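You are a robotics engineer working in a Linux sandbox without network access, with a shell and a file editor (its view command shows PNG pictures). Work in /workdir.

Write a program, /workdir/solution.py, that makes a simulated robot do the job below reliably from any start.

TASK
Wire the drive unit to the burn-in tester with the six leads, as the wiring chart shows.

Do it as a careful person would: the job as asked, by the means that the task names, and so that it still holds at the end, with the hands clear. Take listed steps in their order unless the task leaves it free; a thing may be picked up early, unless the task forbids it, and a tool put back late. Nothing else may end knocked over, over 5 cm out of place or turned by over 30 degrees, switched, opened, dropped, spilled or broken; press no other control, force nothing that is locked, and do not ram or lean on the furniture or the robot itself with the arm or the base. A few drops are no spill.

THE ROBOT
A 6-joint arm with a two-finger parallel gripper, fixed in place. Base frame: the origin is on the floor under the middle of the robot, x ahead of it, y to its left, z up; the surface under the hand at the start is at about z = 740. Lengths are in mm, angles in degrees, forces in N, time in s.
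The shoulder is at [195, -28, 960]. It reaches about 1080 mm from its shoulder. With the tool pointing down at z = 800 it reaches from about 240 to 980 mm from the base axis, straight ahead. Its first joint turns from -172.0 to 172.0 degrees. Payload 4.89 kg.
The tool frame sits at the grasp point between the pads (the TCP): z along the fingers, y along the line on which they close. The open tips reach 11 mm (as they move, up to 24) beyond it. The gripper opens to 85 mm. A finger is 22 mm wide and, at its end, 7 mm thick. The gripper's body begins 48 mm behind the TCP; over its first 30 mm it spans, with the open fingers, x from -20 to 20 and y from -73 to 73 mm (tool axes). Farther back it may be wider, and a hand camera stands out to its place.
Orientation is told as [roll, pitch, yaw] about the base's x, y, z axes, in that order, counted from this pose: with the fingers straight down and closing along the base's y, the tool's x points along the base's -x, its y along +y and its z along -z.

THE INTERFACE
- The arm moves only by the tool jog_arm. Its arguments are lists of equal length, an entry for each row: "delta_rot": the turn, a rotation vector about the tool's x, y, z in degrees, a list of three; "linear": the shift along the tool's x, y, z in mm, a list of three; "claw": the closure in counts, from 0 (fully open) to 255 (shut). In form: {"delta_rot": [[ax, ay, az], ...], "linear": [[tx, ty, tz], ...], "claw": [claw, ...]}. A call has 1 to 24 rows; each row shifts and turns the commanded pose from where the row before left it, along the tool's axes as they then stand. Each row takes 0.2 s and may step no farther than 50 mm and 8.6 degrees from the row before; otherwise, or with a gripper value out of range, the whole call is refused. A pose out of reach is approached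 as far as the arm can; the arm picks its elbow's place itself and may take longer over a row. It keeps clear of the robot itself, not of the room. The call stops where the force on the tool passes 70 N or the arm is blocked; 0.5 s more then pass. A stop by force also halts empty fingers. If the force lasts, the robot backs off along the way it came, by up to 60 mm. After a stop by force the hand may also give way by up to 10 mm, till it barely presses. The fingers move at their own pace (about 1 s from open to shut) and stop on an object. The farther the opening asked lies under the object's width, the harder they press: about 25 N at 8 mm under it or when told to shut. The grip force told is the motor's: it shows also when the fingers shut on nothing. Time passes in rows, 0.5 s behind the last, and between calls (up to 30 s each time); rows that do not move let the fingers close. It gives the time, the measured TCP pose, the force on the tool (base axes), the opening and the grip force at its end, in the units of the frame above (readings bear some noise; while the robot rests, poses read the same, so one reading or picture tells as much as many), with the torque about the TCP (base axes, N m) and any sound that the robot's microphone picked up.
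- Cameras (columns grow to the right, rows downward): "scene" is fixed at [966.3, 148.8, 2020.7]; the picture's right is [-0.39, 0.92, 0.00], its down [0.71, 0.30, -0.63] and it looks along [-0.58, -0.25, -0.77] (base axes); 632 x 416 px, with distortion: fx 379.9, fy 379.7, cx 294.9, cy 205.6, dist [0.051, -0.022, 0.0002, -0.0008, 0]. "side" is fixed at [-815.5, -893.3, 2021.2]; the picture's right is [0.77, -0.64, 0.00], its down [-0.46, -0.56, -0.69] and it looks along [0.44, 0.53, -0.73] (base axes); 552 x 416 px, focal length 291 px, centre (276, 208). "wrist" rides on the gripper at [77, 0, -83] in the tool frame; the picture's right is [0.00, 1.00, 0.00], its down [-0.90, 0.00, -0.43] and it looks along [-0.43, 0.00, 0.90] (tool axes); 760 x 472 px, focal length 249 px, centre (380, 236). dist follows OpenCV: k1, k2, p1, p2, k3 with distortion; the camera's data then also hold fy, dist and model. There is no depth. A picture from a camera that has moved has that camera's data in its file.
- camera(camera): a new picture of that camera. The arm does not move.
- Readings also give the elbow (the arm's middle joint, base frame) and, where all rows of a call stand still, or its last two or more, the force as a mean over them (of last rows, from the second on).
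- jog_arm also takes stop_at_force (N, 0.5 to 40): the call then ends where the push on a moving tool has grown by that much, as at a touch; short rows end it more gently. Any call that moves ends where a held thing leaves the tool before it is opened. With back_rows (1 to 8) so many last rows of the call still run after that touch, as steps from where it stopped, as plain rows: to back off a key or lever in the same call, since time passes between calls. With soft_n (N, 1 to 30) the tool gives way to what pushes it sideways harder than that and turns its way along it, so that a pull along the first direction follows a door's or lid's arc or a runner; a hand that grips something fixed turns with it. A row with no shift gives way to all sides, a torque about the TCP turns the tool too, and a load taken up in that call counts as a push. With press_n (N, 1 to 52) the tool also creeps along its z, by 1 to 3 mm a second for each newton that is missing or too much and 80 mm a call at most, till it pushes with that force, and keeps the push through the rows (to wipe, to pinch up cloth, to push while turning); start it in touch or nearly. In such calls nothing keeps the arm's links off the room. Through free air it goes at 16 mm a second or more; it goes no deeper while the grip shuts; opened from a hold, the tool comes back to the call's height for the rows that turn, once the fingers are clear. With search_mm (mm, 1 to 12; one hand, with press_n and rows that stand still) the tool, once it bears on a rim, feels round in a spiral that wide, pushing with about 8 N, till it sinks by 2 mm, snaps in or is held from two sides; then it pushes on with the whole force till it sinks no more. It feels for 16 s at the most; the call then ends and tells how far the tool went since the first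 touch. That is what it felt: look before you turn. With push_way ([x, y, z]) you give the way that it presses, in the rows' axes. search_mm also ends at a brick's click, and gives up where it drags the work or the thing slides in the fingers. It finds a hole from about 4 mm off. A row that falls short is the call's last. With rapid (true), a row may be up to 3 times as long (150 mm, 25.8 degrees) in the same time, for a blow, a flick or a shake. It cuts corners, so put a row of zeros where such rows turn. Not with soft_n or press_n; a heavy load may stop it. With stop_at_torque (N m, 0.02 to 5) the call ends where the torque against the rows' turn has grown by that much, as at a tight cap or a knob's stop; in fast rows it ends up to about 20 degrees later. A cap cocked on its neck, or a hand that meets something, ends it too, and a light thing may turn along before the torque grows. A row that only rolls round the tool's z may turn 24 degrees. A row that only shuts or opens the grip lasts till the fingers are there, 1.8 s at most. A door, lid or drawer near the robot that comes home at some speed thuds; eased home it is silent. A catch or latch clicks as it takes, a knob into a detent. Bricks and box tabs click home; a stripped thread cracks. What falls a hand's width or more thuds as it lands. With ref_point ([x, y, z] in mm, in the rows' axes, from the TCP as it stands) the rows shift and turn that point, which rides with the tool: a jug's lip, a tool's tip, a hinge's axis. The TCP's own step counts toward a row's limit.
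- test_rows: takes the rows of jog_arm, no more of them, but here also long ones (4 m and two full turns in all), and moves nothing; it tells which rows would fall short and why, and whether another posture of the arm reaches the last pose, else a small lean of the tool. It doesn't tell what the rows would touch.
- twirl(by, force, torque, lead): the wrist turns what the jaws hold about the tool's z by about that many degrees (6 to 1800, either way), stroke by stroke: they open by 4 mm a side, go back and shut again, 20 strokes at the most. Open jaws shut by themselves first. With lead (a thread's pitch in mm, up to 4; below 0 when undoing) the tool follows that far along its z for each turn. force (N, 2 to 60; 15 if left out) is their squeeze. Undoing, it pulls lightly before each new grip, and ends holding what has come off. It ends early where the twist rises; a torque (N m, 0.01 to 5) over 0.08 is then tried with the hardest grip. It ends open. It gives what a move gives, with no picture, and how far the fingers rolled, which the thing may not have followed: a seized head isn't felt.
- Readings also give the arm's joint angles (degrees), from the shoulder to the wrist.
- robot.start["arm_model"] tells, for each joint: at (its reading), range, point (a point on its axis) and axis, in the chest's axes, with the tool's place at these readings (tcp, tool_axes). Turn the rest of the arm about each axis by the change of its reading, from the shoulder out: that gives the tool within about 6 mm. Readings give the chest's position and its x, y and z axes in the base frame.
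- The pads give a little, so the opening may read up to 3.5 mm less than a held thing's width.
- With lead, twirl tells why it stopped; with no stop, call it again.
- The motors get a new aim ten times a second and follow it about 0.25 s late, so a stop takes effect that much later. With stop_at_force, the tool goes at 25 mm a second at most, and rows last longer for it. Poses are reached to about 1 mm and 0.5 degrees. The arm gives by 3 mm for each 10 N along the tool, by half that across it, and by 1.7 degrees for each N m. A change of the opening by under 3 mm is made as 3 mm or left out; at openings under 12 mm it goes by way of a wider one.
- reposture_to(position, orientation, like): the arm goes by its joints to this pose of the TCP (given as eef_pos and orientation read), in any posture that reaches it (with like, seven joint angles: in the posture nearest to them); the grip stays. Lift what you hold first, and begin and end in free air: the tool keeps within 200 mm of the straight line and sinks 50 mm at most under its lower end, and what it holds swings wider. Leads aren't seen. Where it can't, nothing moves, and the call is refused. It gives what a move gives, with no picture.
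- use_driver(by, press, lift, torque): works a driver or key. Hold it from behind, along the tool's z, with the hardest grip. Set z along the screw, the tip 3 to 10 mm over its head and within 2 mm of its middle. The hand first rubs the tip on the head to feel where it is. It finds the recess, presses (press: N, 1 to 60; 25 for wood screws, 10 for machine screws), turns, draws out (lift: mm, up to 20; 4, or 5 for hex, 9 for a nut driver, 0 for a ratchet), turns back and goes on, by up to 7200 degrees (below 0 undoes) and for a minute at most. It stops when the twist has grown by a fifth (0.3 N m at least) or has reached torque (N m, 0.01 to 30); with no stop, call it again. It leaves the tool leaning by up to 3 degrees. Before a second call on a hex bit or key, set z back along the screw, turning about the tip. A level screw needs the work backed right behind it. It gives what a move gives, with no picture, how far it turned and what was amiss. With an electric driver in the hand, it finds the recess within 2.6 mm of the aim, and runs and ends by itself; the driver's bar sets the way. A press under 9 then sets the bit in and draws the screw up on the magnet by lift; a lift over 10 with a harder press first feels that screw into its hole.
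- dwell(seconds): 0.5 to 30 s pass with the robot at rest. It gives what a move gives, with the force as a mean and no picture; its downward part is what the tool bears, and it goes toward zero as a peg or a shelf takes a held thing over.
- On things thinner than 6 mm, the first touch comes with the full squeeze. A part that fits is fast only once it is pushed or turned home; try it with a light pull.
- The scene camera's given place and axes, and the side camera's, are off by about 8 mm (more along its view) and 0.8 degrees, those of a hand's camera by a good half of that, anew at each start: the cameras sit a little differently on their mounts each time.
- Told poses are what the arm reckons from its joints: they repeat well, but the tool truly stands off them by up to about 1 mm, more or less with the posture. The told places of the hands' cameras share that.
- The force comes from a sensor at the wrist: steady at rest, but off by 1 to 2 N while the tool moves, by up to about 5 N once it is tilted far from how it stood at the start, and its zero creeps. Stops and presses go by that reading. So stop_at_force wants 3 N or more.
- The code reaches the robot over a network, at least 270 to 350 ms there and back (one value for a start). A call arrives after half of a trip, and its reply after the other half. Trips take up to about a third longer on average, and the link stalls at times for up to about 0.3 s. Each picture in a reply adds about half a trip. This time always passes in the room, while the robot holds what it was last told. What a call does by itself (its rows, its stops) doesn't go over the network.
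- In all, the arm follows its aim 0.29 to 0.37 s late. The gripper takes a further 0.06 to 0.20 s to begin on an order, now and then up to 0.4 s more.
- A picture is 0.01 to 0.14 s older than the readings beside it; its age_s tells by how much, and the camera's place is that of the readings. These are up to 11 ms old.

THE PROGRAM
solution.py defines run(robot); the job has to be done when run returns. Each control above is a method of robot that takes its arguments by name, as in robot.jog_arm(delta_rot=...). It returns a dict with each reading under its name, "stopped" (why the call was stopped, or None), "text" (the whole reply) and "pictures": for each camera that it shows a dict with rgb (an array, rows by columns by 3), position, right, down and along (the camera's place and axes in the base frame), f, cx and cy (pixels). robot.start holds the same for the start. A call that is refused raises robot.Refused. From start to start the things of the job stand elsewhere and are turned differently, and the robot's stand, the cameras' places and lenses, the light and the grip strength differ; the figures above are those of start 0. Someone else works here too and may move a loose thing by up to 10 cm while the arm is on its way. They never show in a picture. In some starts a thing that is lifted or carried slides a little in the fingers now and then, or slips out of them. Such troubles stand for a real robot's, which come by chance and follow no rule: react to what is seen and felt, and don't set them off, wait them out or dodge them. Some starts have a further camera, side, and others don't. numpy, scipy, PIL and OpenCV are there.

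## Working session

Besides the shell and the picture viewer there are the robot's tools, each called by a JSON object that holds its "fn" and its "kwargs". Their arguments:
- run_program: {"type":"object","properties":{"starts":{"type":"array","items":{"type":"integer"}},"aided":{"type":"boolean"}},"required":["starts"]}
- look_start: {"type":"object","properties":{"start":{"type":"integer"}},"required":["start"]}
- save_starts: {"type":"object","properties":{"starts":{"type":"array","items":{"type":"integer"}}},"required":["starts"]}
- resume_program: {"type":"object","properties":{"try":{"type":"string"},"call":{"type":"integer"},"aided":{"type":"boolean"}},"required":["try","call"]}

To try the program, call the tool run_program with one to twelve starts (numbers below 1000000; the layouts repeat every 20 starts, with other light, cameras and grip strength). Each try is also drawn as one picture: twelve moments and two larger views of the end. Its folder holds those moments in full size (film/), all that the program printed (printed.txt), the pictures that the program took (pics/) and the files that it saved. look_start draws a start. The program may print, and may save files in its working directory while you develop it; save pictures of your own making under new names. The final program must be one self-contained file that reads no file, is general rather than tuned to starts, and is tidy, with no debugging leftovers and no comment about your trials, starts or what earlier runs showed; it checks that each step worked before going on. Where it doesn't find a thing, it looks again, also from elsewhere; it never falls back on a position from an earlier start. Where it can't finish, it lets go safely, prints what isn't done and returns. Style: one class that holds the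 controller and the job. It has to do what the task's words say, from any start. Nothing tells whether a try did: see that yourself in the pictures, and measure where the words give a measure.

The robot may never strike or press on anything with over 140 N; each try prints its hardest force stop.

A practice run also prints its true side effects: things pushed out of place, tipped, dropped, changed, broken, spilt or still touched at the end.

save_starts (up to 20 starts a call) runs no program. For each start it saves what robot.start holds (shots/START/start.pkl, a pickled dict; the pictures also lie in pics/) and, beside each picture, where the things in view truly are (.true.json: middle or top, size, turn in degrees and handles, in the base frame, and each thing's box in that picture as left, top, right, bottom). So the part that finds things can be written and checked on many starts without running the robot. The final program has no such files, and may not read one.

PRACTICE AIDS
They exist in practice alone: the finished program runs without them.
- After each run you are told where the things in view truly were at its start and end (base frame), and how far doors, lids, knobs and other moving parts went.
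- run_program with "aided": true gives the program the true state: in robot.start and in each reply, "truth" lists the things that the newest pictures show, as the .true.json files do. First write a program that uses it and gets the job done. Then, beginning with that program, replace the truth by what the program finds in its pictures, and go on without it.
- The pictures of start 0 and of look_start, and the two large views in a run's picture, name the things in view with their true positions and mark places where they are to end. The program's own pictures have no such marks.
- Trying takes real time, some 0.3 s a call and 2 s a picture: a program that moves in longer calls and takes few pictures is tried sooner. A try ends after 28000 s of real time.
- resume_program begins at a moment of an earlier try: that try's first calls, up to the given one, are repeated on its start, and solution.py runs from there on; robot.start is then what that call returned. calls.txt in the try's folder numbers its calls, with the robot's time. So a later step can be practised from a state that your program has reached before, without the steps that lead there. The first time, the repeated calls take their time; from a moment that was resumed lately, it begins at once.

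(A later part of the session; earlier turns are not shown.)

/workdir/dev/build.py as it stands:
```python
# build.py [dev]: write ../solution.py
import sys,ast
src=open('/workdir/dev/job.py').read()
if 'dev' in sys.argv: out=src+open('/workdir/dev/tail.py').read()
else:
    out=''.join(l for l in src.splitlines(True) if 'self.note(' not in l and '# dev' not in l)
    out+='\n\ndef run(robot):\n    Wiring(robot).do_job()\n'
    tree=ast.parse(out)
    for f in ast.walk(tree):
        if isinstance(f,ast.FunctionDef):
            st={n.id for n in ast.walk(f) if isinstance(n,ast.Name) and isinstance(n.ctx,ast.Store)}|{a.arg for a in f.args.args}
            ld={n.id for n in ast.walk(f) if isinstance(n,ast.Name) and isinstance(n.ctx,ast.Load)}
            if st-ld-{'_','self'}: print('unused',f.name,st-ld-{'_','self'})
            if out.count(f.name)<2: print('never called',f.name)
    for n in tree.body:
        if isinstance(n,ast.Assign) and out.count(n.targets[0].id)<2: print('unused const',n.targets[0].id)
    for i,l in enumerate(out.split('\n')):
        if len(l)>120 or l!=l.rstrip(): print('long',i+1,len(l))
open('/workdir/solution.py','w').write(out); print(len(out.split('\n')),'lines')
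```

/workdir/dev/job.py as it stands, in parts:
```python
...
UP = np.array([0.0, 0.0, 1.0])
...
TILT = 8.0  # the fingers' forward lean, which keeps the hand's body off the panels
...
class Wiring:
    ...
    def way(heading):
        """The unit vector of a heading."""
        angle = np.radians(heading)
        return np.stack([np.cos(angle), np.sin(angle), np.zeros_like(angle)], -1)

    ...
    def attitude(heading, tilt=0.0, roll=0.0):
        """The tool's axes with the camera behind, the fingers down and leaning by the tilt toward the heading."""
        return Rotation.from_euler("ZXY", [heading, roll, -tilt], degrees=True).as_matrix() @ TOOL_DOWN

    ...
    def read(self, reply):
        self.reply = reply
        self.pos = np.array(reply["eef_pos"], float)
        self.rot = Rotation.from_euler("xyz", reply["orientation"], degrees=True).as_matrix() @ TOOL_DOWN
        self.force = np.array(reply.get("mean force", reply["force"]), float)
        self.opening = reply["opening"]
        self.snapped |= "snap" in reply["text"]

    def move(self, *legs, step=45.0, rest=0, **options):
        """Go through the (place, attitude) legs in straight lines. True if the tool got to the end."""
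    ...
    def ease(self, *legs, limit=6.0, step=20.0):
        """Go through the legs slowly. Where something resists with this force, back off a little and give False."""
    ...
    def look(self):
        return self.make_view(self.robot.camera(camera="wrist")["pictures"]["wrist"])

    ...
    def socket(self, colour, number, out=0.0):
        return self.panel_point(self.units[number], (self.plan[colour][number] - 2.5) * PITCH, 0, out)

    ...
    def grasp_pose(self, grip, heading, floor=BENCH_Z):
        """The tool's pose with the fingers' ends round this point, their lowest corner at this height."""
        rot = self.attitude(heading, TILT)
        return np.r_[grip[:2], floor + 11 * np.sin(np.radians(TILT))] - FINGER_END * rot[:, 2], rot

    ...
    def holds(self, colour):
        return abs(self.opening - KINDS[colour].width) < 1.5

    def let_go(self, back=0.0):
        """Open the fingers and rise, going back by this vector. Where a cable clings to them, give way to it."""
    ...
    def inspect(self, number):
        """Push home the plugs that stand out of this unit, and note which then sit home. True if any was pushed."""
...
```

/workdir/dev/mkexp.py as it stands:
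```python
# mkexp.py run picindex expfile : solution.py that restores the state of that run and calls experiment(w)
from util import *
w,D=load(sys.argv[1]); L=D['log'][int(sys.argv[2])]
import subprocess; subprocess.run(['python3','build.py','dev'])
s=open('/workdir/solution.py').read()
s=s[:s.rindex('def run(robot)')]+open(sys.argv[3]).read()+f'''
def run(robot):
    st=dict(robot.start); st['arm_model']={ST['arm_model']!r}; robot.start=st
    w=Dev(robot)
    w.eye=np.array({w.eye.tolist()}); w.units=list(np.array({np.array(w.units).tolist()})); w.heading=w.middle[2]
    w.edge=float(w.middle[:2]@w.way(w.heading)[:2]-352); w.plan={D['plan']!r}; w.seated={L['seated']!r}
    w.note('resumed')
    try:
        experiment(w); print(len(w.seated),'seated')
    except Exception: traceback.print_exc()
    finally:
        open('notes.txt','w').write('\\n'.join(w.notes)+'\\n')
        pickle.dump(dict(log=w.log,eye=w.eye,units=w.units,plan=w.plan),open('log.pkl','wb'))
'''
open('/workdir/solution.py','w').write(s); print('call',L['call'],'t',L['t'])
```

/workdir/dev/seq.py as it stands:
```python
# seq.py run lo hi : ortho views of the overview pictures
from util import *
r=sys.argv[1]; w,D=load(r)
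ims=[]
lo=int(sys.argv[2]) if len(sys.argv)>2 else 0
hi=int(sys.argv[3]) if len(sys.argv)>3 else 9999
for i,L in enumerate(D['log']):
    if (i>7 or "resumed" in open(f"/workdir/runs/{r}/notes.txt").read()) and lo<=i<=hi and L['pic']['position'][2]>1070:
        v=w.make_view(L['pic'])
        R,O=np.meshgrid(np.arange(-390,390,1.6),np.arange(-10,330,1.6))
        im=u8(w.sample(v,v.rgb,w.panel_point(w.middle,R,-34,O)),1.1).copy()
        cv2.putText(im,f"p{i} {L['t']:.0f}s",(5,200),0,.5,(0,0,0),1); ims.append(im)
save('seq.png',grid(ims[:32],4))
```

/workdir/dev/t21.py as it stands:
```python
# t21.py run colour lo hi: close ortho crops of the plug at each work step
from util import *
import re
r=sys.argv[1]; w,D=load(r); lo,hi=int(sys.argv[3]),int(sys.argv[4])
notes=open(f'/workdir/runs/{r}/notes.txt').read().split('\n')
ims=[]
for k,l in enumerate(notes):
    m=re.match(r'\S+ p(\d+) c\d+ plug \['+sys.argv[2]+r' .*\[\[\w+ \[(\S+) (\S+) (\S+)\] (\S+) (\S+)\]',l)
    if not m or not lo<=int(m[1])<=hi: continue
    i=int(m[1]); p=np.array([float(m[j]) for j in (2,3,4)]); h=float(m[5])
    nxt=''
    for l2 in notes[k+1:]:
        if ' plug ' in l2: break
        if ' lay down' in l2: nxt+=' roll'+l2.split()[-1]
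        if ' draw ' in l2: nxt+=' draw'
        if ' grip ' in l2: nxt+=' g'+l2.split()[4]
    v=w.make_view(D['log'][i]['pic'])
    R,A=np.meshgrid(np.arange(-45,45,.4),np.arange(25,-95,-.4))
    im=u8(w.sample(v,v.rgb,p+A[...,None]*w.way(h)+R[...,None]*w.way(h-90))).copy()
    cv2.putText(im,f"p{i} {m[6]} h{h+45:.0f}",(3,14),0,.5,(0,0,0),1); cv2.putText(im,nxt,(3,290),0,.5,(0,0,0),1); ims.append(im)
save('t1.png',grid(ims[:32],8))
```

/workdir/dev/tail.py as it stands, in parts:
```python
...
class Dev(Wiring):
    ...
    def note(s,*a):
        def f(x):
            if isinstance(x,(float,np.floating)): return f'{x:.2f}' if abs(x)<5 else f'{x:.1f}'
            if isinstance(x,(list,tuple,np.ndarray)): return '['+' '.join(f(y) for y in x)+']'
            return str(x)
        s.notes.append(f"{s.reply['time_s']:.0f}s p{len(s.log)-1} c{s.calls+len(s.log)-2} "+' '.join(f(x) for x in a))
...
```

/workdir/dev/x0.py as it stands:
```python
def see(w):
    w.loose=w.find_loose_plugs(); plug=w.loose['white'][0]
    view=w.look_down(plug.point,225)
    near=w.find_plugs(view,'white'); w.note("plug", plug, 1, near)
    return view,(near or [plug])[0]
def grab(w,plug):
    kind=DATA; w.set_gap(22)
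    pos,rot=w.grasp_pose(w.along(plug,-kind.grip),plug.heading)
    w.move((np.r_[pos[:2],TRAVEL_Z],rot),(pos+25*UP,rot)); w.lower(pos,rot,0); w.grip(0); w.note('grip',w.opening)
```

View /workdir/pics/t1.png

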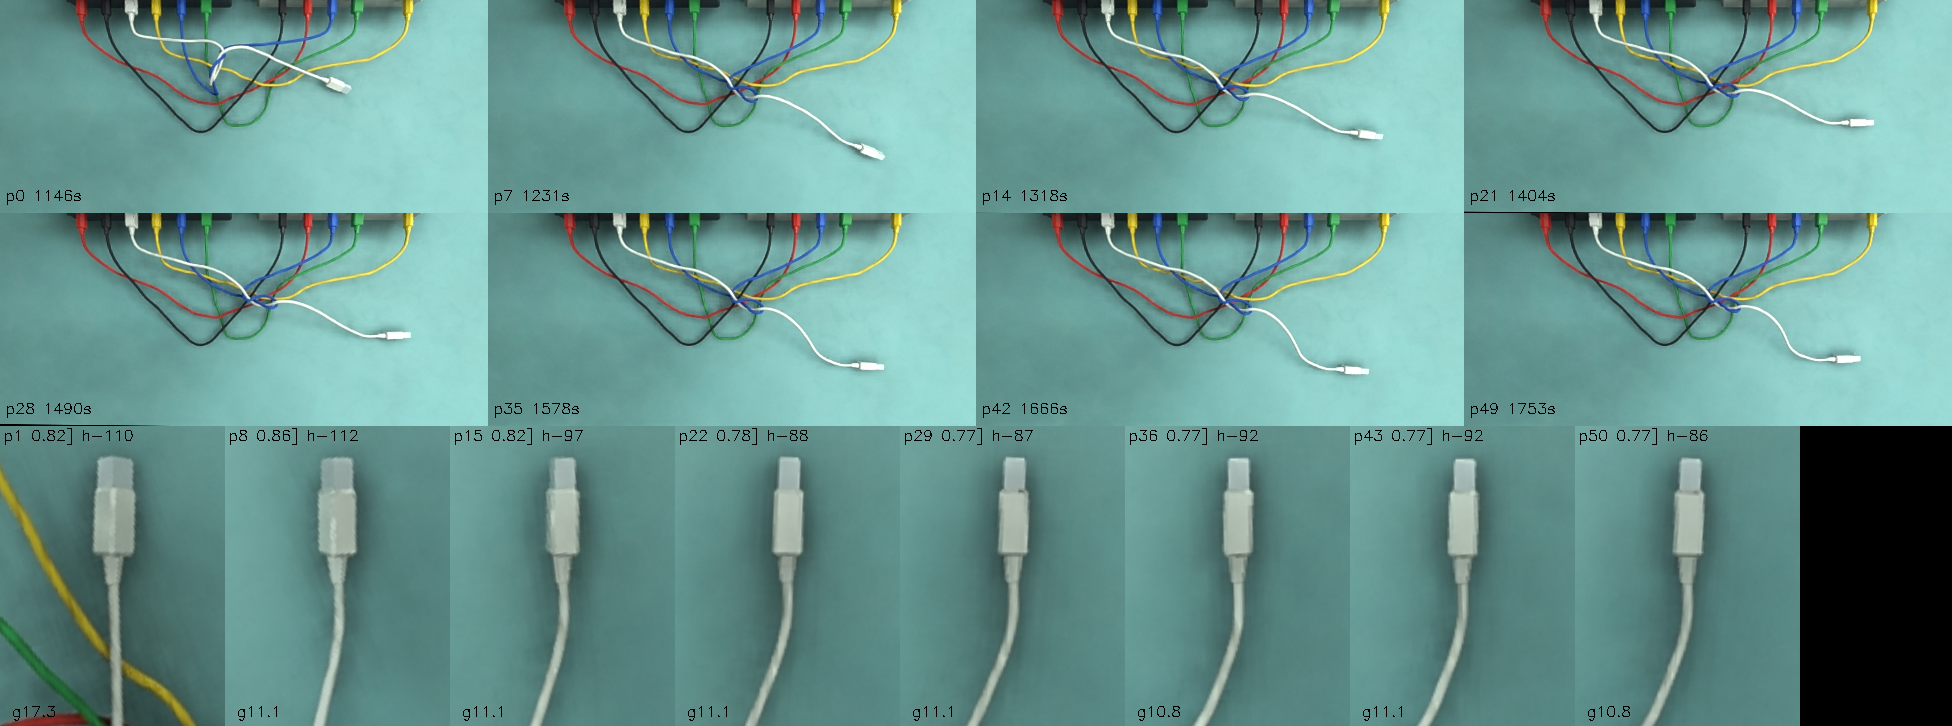

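```bash
cd /workdir/dev; cat x0.py > x6.py; cat >> x6.py <<'E'
def straighten(w,roll,back,wait=0):
    anchor=w.socket('white',0,42); h=w.heading-117; way=w.way(h)
    pos,rot=w.grasp_pose(anchor+465*way,h)
    w.note('lay down',f'{roll}/{back}/{wait}')
    w.ease((w.pos+20*UP,None),(pos-40*way+20*UP,rot))
    c=w.pos+18*w.rot[:,2]; r=w.attitude(h,TILT,roll)
    w.move((c-18*r[:,2],r))
    w.move((w.pos+40*way,None),step=1,stop_at_force=3)
    w.note('pulled',(w.pos+18*w.rot[:,2]-anchor)@way,w.force)
    if wait: w.read(w.robot.dwell(seconds=wait))
    w.move((w.pos-back*way,None))
    w.move((w.pos-50*UP,None),step=2,stop_at_force=4); w.look(); w.let_go()
def experiment(w):
    for a in VARIANTS:
        view,plug=see(w); grab(w,plug)
        if w.holds('white'): w.let_go(); break
        straighten(w,*a); w.inspect(0)
    else: see(w)
E
cp x6.py x7.py; echo "VARIANTS=((0,2),(55,2),(-55,2),(55,2,30),(-55,2,30))" >> x7.py; python3 mkexp.py 030_start909 28 x7.py; sed -n '1,3p;140,150p' ../runs/030_start909/calls.txt | tr '\n' ';'; grep -n " 148[0-9]\.\| 149[0-9]\." ../runs/030_start909/calls.txt
```

```text
1187 lines
call 146 t 1490.2
1 4.9 s jog_arm;2 5.2 s camera;3 8.8 s jog_arm;140 290.2 s jog_arm;141 290.5 s camera;142 294.9 s jog_arm;143 297.2 s jog_arm;144 300.2 s jog_arm;145 302.0 s jog_arm;146 303.8 s jog_arm;147 309.0 s jog_arm;148 310.8 s jog_arm;149 311.1 s camera;150 312.8 s jog_arm;675:675 1482.9 s jog_arm
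676:676 1484.5 s jog_arm
677:677 1484.8 s camera
678:678 1487.4 s jog_arm
679:679 1487.8 s camera
680:680 1490.2 s jog_arm
681:681 1490.5 s camera
682:682 1493.5 s jog_arm
683:683 1493.8 s camera
684:684 1498.3 s jog_arm
685:685 1498.6 s camera
```

```bash
cd /workdir; ls; ls dev | head -100; wc -l dev/job.py; cat dev/x7.py; cat dev/v.sh
```

```text
dev
montage.py
pics
runs
shots
solution.py
start0
ba0.py
brief.py
build.py
e1.py
e2.py
e3.py
e4.py
e5.py
e6.py
ends.py
exp.py
geo.py
hand.py
hand2.py
job.py
job_010.py
job_012.py
job_013.py
job_015.py
job_016.py
job_017.py
job_018.py
job_019.py
job_pre.py
lib0.py
mkexp.py
mont.py
seq.py
show.py
t1.py
t2.py
t20.py
t21.py
t22.py
t23.py
t24.py
t3.py
t4.py
t5.py
t6.py
t7.py
t8.py
tail.py
trouble.py
util.py
v.sh
x0.py
x1.py
x2.py
x3.py
x4.py
x5.py
x6.py
x7.py
1156 dev/job.py
def see(w):
    w.loose=w.find_loose_plugs(); plug=w.loose['white'][0]
    view=w.look_down(plug.point,225)
    near=w.find_plugs(view,'white'); w.note("plug", plug, 1, near)
    return view,(near or [plug])[0]
def grab(w,plug):
    kind=DATA; w.set_gap(22)
    pos,rot=w.grasp_pose(w.along(plug,-kind.grip),plug.heading)
    w.move((np.r_[pos[:2],TRAVEL_Z],rot),(pos+25*UP,rot)); w.lower(pos,rot,0); w.grip(0); w.note('grip',w.opening)
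def straighten(w,roll,back,wait=0):
    anchor=w.socket('white',0,42); h=w.heading-117; way=w.way(h)
    pos,rot=w.grasp_pose(anchor+465*way,h)
    w.note('lay down',f'{roll}/{back}/{wait}')
    w.ease((w.pos+20*UP,None),(pos-40*way+20*UP,rot))
    c=w.pos+18*w.rot[:,2]; r=w.attitude(h,TILT,roll)
    w.move((c-18*r[:,2],r))
    w.move((w.pos+40*way,None),step=1,stop_at_force=3)
    w.note('pulled',(w.pos+18*w.rot[:,2]-anchor)@way,w.force)
    if wait: w.read(w.robot.dwell(seconds=wait))
    w.move((w.pos-back*way,None))
    w.move((w.pos-50*UP,None),step=2,stop_at_force=4); w.look(); w.let_go()
def experiment(w):
    for a in VARIANTS:
        view,plug=see(w); grab(w,plug)
        if w.holds('white'): w.let_go(); break
        straighten(w,*a); w.inspect(0)
    else: see(w)
VARIANTS=((0,2),(55,2),(-55,2),(55,2,30),(-55,2,30))
grep -v " down \[\| seat " ../runs/$1/notes.txt | cut -c1-160; python3 seq.py $1; python3 t21.py $1 white 0 999; python3 -c "
import cv2,numpy as np
a=cv2.imread('../pics/seq.png');b=cv2.imread('../pics/t1.png');b=cv2.copyMakeBorder(b,0,0,0,a.shape[1]-b.shape[1],0);cv2.imwrite('../pics/t1.png',np.vstack([a,b]))"
```

```bash
cd /workdir/dev; sed -n 1,420p job.py
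```

```text
"""Wire the drive unit to the burn-in tester with the six leads, as the wiring chart shows.

The wrist camera finds the bench, the two units and the chart, and the chart's labels are matched with those over the
sockets. Plug after plug is then taken by its body and pushed in till it snaps. A plug that the fingers cannot get at
is first drawn into the open by its cable. At the end every plug is checked from above.

Lengths are in mm, angles in degrees and forces in N. A heading is a direction on the bench, counted from the base's x.
"""
import itertools
from collections import Counter, namedtuple
from types import SimpleNamespace

import cv2
import numpy as np
from scipy.optimize import least_squares
from scipy.spatial.distance import cdist
from scipy.spatial.transform import Rotation

# The robot
UP = np.array([0.0, 0.0, 1.0])
TOOL_DOWN = np.diag([-1.0, 1.0, -1.0])
CAMERA_AT = np.array([77.0, 0.0, -83.0])  # in the tool frame
CLEAR_ROWS = 250  # rows of a wrist picture that the hand does not hide
FINGER_END = 24.2  # beyond the TCP, with the fingers nearly shut
LOOK_REACH = 850.0  # from the first joint's axis, with the camera looking down
HAND = np.array(  # points on the outside of the nearly shut hand and its camera, in the tool frame
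    [(x * i, y * j, z) for i in (-1, 0, 1) for j in (-1, 0, 1) for x, y, z in (
        (11, 19, 23), (11, 23, -12), (20, 42, -33), (20, 55, -48), (20, 66, -62), (20, 66, -80), (40, 40, -80))]
    + [(x, y, z) for x in (60, 100) for y in (-35, 0, 35) for z in (-65, -100)], float)

# The things of the job
BENCH_Z = 740.0
BENCH_RGB = np.array([0.42, 0.62, 0.60], np.float32)
UNIT_SIZE = np.array([250.0, 120.0, 105.0])
SOCKET_Z = BENCH_Z + 40.0
PITCH = 36.0  # from socket to socket
LEAD_LENGTH = 510.0
BANANA = SimpleNamespace(length=28.0, width=12.0, height=12.0, nose=16.0, nose_width=4.0, grip=19.0)
DATA = SimpleNamespace(length=26.0, width=14.0, height=11.0, nose=12.0, nose_width=11.5, grip=18.5)
KINDS = {"red": BANANA, "black": BANANA, "yellow": BANANA, "blue": BANANA, "white": DATA, "green": DATA}

# How the hand works
TILT = 8.0  # the fingers' forward lean, which keeps the hand's body off the panels
OVER_CABLES = 4.3  # the height at which the fingers' ends clear a cable on the bench
TRAVEL_Z = BENCH_Z + 145.0
SWING_Z = BENCH_Z + 340.0
SWING_RADIUS = 520.0
MOST_STEPS = 100

Plug = namedtuple("Plug", "colour point heading score")  # point: the middle of its shoulder; score 0: not seen itself
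Draw = namedtuple("Draw", "cost pinch heading end end_heading")


class Wiring:
    """The arm's controller and the wiring job."""

    def __init__(self, robot):
        self.robot = robot
        self.claw = 0
        self.snapped = False  # whether a plug has been heard to snap in
        self.pull = np.zeros(3)  # the force of the last snag
        self.eye = np.zeros(6)  # the camera's shift and turn from its told pose
        self.heading = self.edge = 0.0  # the way from the bench's front edge to the units, and that edge's distance
        self.units = []  # left and right: x, y, heading and z of the middle of the row of sockets
        self.sightings = []  # sockets in pictures, to calibrate by
        self.words = []  # for each unit, the labels over its sockets
        self.plan = {}  # colour: its socket's index on each unit
        self.seated = set()  # (colour, unit number)
        self.overview = None
        self.loose = {}  # colour: its plugs on the bench
        self.current = None  # the colour in work
        self.setbacks = Counter()  # by colour, the steps since a plug last went in
        self.misses = Counter()  # by colour, the grasps that came to nothing
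        self.pinches = []  # places where a cable has been pinched since a plug last went in
        self.random = np.random.default_rng(0)
        arm = robot.start["arm_model"]
        self.pivot = np.array(arm["point"][0]) * [1, 1, 0]
        self.arm_offset = (np.array(arm["point"][6]) - self.pivot) @ arm["axis"][1]
        self.read(robot.start)

    # ------------------------------------------------------------ geometry
    @staticmethod
    def way(heading):
        """The unit vector of a heading."""
        angle = np.radians(heading)
        return np.stack([np.cos(angle), np.sin(angle), np.zeros_like(angle)], -1)

    def bearing(self, vector):
        """The heading of a vector, within half a turn of the way that the units face."""
        return (np.degrees(np.arctan2(vector[..., 1], vector[..., 0])) - self.heading + 180) % 360 - 180 + self.heading

    @staticmethod
    def attitude(heading, tilt=0.0, roll=0.0):
        """The tool's axes with the camera behind, the fingers down and leaning by the tilt toward the heading."""
        return Rotation.from_euler("ZXY", [heading, roll, -tilt], degrees=True).as_matrix() @ TOOL_DOWN

    @staticmethod
    def ramp(values, none, full):
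        return np.clip((values - none) / (full - none), 0, 1)

    def spot(self, ahead, left, z):
        """A point in the bench's directions, counted from the robot's base."""
        return ahead * self.way(self.heading) + left * self.way(self.heading + 90) + z * UP

    def panel_point(self, unit, right, up=0.0, out=0.0):
        """A point counted from the middle of a unit's row of sockets."""
        x, y, heading, z = unit
        right, up, out = (np.asarray(a, float)[..., None] for a in (right, up, out))
        return np.array([x, y, z]) + right * self.way(heading - 90) + up * UP - out * self.way(heading)

    # ------------------------------------------------------------ motion
    def read(self, reply):
        self.reply = reply
        self.pos = np.array(reply["eef_pos"], float)
        self.rot = Rotation.from_euler("xyz", reply["orientation"], degrees=True).as_matrix() @ TOOL_DOWN
        self.force = np.array(reply.get("mean force", reply["force"]), float)
        self.opening = reply["opening"]
        self.snapped |= "snap" in reply["text"]

    def move(self, *legs, step=45.0, rest=0, **options):
        """Go through the (place, attitude) legs in straight lines. True if the tool got to the end."""
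        pos, rot = self.pos, self.rot
        rows = []
        for goal, goal_rot in legs:
            turn = np.zeros(3) if goal_rot is None else Rotation.from_matrix(rot.T @ goal_rot).as_rotvec(degrees=True)
            count = int(np.ceil(max(np.linalg.norm(goal - pos) / step, np.linalg.norm(turn) / 8.4, 1)))
            shift = (goal - pos) / count
            for _ in range(count):
                linear = rot.T @ shift
                pos, rot = pos + shift, rot @ Rotation.from_rotvec(turn / count, degrees=True).as_matrix()
                rows.append((linear.tolist(), (turn / count).tolist(), pos))
        rows += [([0, 0, 0], [0, 0, 0], pos)] * rest
        while rows:
            batch, rows = rows[:24], rows[24:]
            self.read(self.robot.jog_arm(linear=[r[0] for r in batch], delta_rot=[r[1] for r in batch],
                                         claw=[self.claw] * len(batch), **options))
            if self.reply["stopped"] or np.linalg.norm(self.pos - batch[-1][2]) > 15:
                if not options: self.note("STOP", self.reply["stopped"], self.pos - batch[-1][2], self.force)
                return False
        return True

    def ease(self, *legs, limit=6.0, step=20.0):
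        """Go through the legs slowly. Where something resists with this force, back off a little and give False."""
        for leg in legs:
            start = self.pos
            if not self.move(leg, step=step, stop_at_force=limit):
                self.pull, way_back = self.force, start - self.pos
                self.note("snag", self.reply["stopped"], self.pos - leg[0], self.force)
                self.move((self.pos + way_back * 25 / max(np.linalg.norm(way_back), 25), None), step=8)
                return False
        return True

    def set_gap(self, gap):
        self.claw = int(np.interp(gap, [0, 18, 26, 85], [255, 200, 175, 0]))

    def swing_to(self, heading):
        """Turn about the first joint to this bearing. The hand comes in only once the elbow is away from the mast."""
        offset = self.pos - self.pivot
        start = self.bearing(offset)
        ways = self.way(start + np.linspace(0.25, 1, 4) * ((heading - start + 180) % 360 - 180))
        spiral = np.linspace((np.linalg.norm(offset[:2]), offset[2]), (SWING_RADIUS, SWING_Z), 4)
        self.move(*[(self.pivot + radius * way + z * UP, self.rot) for way, (radius, z) in zip(ways, spiral)])

    def wrist_turns(self, points, headings):
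        """Whether the wrist can turn to these headings with the tool over these points."""
        offset = points - self.pivot
        first_joint = self.bearing(offset) - np.degrees(self.arm_offset / np.linalg.norm(offset[..., :2], axis=-1))
        return (np.abs(headings - first_joint) < 164) & (np.abs(headings - self.heading) < 165)

    # ------------------------------------------------------------ pictures
    def look(self):
        return self.make_view(self.robot.camera(camera="wrist")["pictures"]["wrist"])

    def look_at_leads(self):
        view = self.look()
        view.masks = self.lead_masks(view)
        return view

    def look_down(self, point, height):
        """Look down on a point from this height, staying over the bench and within reach."""
        point = point + max(30 - point @ self.way(self.heading) + self.edge, 0) * self.way(self.heading)
        rot = self.attitude(self.heading, -8)
        offset = np.r_[point[:2], BENCH_Z + height] - rot @ CAMERA_AT - self.pivot
        offset[:2] *= min(LOOK_REACH / np.linalg.norm(offset[:2]), 1)
        self.move((self.pivot + offset, rot))
        return self.look_at_leads()

    def make_view(self, picture):
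        """A picture with its camera's data, its colours balanced on the bench's mat."""
        rgb = picture["rgb"].astype(np.float32) / 255
        red, green, blue = cv2.split(cv2.blur(rgb, (5, 5)))
        teal = (green > 1.15 * red) & (green > 0.2) & (np.abs(blue - green) < 0.2 * green)
        if teal.mean() > 0.02:
            rgb *= BENCH_RGB / np.median(rgb[teal], axis=0)
        return SimpleNamespace(rgb=rgb, teal=teal, told=np.array(picture["position"], float), f=picture["f"],
                               axes=np.array([picture["right"], picture["down"], picture["along"]], float).T,
                               centre=np.array([picture["cx"], picture["cy"]]) - 0.5)

    def camera(self, view, eye=None):
        """The camera's true place and axes."""
        eye = self.eye if eye is None else eye
        return view.told + view.axes @ eye[:3], view.axes @ cv2.Rodrigues(np.radians(eye[3:]))[0]

    def project(self, view, points, eye=None):
        place, axes = self.camera(view, eye)
        local = (points - place) @ axes
        return view.centre + view.f * local[..., :2] / np.maximum(local[..., 2:], 1.0)

    def rays(self, view, pixels):
        flat = (np.asarray(pixels, float) - view.centre) / view.f
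        return np.concatenate([flat, np.ones_like(flat[..., :1])], -1) @ self.camera(view)[1].T

    def at_height(self, view, pixels, z):
        place, rays = self.camera(view)[0], self.rays(view, pixels)
        return place + rays * (z - place[2]) / np.minimum(rays[..., 2:], -1e-3)

    def sample(self, view, image, points, outside=0.0):
        """An image's values where these points of the room appear."""
        pixels = np.clip(self.project(view, points), -10, 2000).astype(np.float32)
        return cv2.remap(image, pixels[..., 0], pixels[..., 1], cv2.INTER_LINEAR, borderValue=outside)

    # ------------------------------------------------------------ bench and units
    def find_bench(self, view):
        """Find the bench's front edge: the longest straight stretch of its outline that faces the robot."""
        teal = cv2.morphologyEx(view.teal.astype(np.uint8), cv2.MORPH_OPEN, np.ones((7, 7)))
        teal = cv2.morphologyEx(teal, cv2.MORPH_CLOSE, np.ones((15, 15)))  # across the cables
        outlines = cv2.findContours(teal, cv2.RETR_EXTERNAL, cv2.CHAIN_APPROX_NONE)[0]
        if not outlines:
            return False
        pixels = max(outlines, key=cv2.contourArea)[:, 0]
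        pixels = pixels[np.all((pixels > 3) & (pixels < np.array(teal.shape[::-1]) - 4), axis=1)]
        points = np.unique(np.round(self.at_height(view, pixels, BENCH_Z)[:, :2] / 5) * 5, axis=0)
        if len(points) < 50:
            return False
        edges = []
        for heading in np.arange(-180, 180, 1.0):
            ahead = points @ self.way(heading)[:2]
            if ahead.min() > 150:
                edges.append((np.sum(ahead < ahead.min() + 12), heading, ahead.min()))
        if not edges or max(edges)[0] < 30:
            return False
        _, self.heading, self.edge = max(edges)
        return True

    def panel_image(self, view, unit, right, up):
        return self.sample(view, view.rgb, self.panel_point(unit, *np.meshgrid(right, up)))

    def symmetry(self, view, unit, right, reach):
        """How symmetric the panel looks about each point round a socket's supposed place, 1 mm apart."""
        span = np.arange(-reach - 11, reach + 11.5, 0.5)
        patch = self.panel_image(view, unit, right + span, span)
        patch = cv2.GaussianBlur(patch, (0, 0), 1.0)[::2, ::2]
        disc = np.hypot(*np.mgrid[-11:12, -11:12]) <= 11.5
        windows = np.lib.stride_tricks.sliding_window_view(patch, (23, 23), (0, 1))[..., disc]
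        windows = windows - windows.mean(-1, keepdims=True)
        return (windows * windows[..., ::-1]).mean((2, 3)) / ((windows ** 2).mean((2, 3)) + 1e-4)

    def find_units(self, view):
        """Find the two rows of six sockets, starting from the red rings in them."""
        red, green, blue = cv2.split(view.rgb)
        mask = ((red > 1.6 * np.maximum(green, blue)) & (red > 0.15)).astype(np.uint8)
        _, _, stats, centres = cv2.connectedComponentsWithStats(mask)
        rings = []
        for (_, _, width, height, area), centre in zip(stats[1:], centres[1:]):
            point = self.at_height(view, centre, SOCKET_Z)
            size = 17 * view.f / ((point - view.told) @ view.axes[:, 2])
            if area > 10 and 0.6 * size < width < 1.6 * size and height < 1.6 * size:
                rings.append(point)
        found = []
        for a, b in itertools.permutations(rings, 2):
            gap = np.linalg.norm(b - a)
            steps = int(round(gap / PITCH))
            heading = np.degrees(np.arctan2(b[1] - a[1], b[0] - a[0])) + 90
            if 1 <= steps <= 5 and abs(gap - steps * PITCH) < 8 and self.way(heading) @ self.way(self.heading) > 0.7:
                for first in range(6 - steps):
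                    middle = (a + b) / 2 + (2.5 - first - steps / 2) * PITCH * self.way(heading - 90)
                    unit = np.array([middle[0], middle[1], heading, SOCKET_Z])
                    scores = [self.symmetry(view, unit, (i - 2.5) * PITCH, 3).max() for i in range(6)]
                    found.append((np.mean(scores), unit))
        units = []
        for score, unit in sorted(found, key=lambda f: -f[0]):
            if score > 0.65 and all(np.linalg.norm(unit[:2] - u[:2]) > 6 * PITCH for u in units):
                units.append(unit)
        if len(units) < 2:
            return False
        self.units = sorted(units[:2], key=lambda u: u[:2] @ self.way(self.heading - 90)[:2])
        return True

    def sight_sockets(self, view, reach=8):
        """Note where the sockets that show well lie in this picture."""
        for number, unit in enumerate(self.units):
            for index in range(6):
                right = (index - 2.5) * PITCH
                centre = self.panel_point(unit, right)
                column, row = self.project(view, centre)
                sight = centre - view.told
                if not (25 < column < 735 and 25 < row < CLEAR_ROWS + 10) or np.linalg.norm(sight) > 480 \
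                        or sight @ self.way(unit[2]) < 0.45 * np.linalg.norm(sight):
                    continue
                score = self.symmetry(view, unit, right, reach)
                j, i = np.unravel_index(score.argmax(), score.shape)
                if score[j, i] < 0.7 or not (0 < i < 2 * reach and 0 < j < 2 * reach):
                    continue
                di, dj = ((a - c) / (2 * (a - 2 * b + c)) for a, b, c in (score[j, i - 1:i + 2], score[j - 1:j + 2, i]))
                pixel = self.project(view, self.panel_point(unit, right + i + di - reach, j + dj - reach))
                self.sightings.append((view, number, right, pixel))

    def calibrate(self):
        """Fit the camera's mount and the units' poses to all sightings."""
        def misfit(x):
            units = x[6:].reshape(2, 4)
            errors = [self.project(view, self.panel_point(units[number], right), x[:6]) - pixel
                      for view, number, right, pixel in self.sightings]
            return np.r_[np.concatenate(errors) / 0.7, x[:3] / 5, x[3:6] / 0.3, (units[:, 3] - SOCKET_Z) / 0.3]

        fit = least_squares(misfit, np.r_[self.eye, np.ravel(self.units)], loss="soft_l1")
        self.eye, self.units = fit.x[:6], list(fit.x[6:].reshape(2, 4))

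    @property
    def middle(self):
        """Both units taken as one."""
        return np.mean(self.units, axis=0)

    def face_bench(self):
        """Swing the hand round to the bench, looking in other directions while that does not show."""
        found = self.find_bench(self.make_view(self.robot.start["pictures"]["wrist"]))
        for heading in (0, -45, 45, -90, 90):
            if not found:
                self.swing_to(heading)
                found = self.find_bench(self.look())
        if found:
            self.swing_to(self.heading)
        return found

    def survey(self):
        """Find the two units, measure them and the camera's mount from several sides, and read their labels."""
        for left in (0, 150, -150):
            self.move((self.spot(self.edge + 150, left, 1020), self.attitude(self.heading, 35)))
            view = self.look()
            if self.find_units(view):
                break
        else:
            return False
        self.sight_sockets(view)
        for number, right, up, out, turn, tilt in ((0, 145, 200, 150, 0, 55), (0, -40, 130, 50, -35, 25),
                                                   (0, 0, 90, 50, 0, 50), (1, 0, 90, 50, 0, 50),
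                                                   (1, 40, 130, 50, 35, 25)):
            unit = self.units[number]
            self.move((self.panel_point(unit, right, up, out), self.attitude(unit[2] + turn, tilt)))
            view = self.look()
            self.sight_sockets(view)
            self.calibrate()
            if right == 0:
                self.words.append(self.panel_words(view, number))
        self.heading = self.middle[2]
        return True

    # ------------------------------------------------------------ chart
    @staticmethod
    def hues(rgb):
        """How strongly each pixel shows each of the four vivid lead colours, from 0 to 1."""
        red, green, blue = cv2.split(rgb + 0.02)
        ratios = {"red": red / np.maximum(green, blue),
                  "yellow": np.minimum(red, green) / np.maximum(blue, 2 * (red - green)),
                  "green": green / np.maximum(red, blue) * 1.15,
                  "blue": blue / np.maximum(red, green) * 1.15}
        return {colour: np.clip((ratio - 1.25) / 0.6, 0, 1) for colour, ratio in ratios.items()}

    @staticmethod
    def word(patch):
        """The lettering in a patch, cut to its outline and brought to a standard size."""
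        grey = cv2.GaussianBlur(patch.mean(2), (0, 0), 1.0)
        ink = np.abs(grey - np.median(np.r_[grey[0], grey[-1]]))
        ink /= np.percentile(ink, 98) + 1e-3
        rows = np.flatnonzero((ink > 0.45).mean(1) > 0.12)
        if len(rows) < 4:
            return np.zeros((24, 96), np.float32)
        line = ink[rows[0]:rows[-1] + 1]
        inked = line[len(line) // 4:-len(line) // 4].max(0) > 0.3
        return cv2.resize(line[:, inked.argmax():len(inked) - inked[::-1].argmax()], (96, 24))

    @staticmethod
    def likeness(word, other):
        word, other = (cv2.GaussianBlur(w, (0, 0), 1.5) for w in (word, other))
        frame = cv2.copyMakeBorder(word, 2, 2, 4, 4, cv2.BORDER_CONSTANT)
        return max(cv2.matchTemplate(frame, cv2.resize(other, (width, 24)), cv2.TM_CCOEFF_NORMED).max()
                   for width in (92, 96, 100))

    def chart_rows(self, view):
        """Find the chart by its pairs of coloured bars. Gives each colour's two labels and the chart's offset."""
        right, up = np.meshgrid(np.arange(-350.0, 350), np.arange(400.0, 20, -1))
        sheet = self.sample(view, view.rgb, self.panel_point(self.middle, right, up, -220))
        masks = {colour: hue > 0.5 for colour, hue in self.hues(sheet).items()}
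        grey = sheet.max(2)
        masks["black"] = grey < 0.4 * cv2.morphologyEx(grey, cv2.MORPH_CLOSE, np.ones((25, 1)))
        bars = {}
        for colour, mask in masks.items():
            mask = cv2.morphologyEx(mask.astype(np.uint8), cv2.MORPH_OPEN, np.ones((5, 25)))
            _, _, stats, centres = cv2.connectedComponentsWithStats(mask)
            found = [c for c, s in zip(centres, stats) if 40 < s[2] < 85 and s[3] < 22]
            pairs = [(a, b) for a, b in itertools.permutations(found, 2)
                     if 90 < b[0] - a[0] < 150 and abs(b[1] - a[1]) < 20]
            if len(pairs) != 1:
                return None
            bars[colour] = np.array(pairs[0])
        heights = np.sort([pair[:, 1].mean() for pair in bars.values()])
        rows = {colour: round((pair[:, 1].mean() - heights[0]) / np.median(np.diff(heights)))
                for colour, pair in bars.items()}
        flat = [(side * 60, rows[colour] * 32) for colour in bars for side in (-1, 1)]
        warp = cv2.findHomography(np.array(flat, float), np.concatenate(list(bars.values())))[0]

        def label(row, side):
            grid = np.dstack(np.meshgrid(side * 137 + np.arange(-42, 42, 0.5), row * 32 + np.arange(-10, 10, 0.5)))
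            return cv2.remap(sheet, cv2.perspectiveTransform(grid, warp).astype(np.float32), None, cv2.INTER_LINEAR)

        spare = [row for row in range(max(rows.values()) - 5, 6) if row not in rows.values()]
        if warp is None or not spare:
            return None
        rows["white"] = max(spare, key=lambda row: min(label(row, side).std() for side in (-1, 1)))
        words = {colour: [self.word(label(row, side)) for side in (-1, 1)] for colour, row in rows.items()}
```

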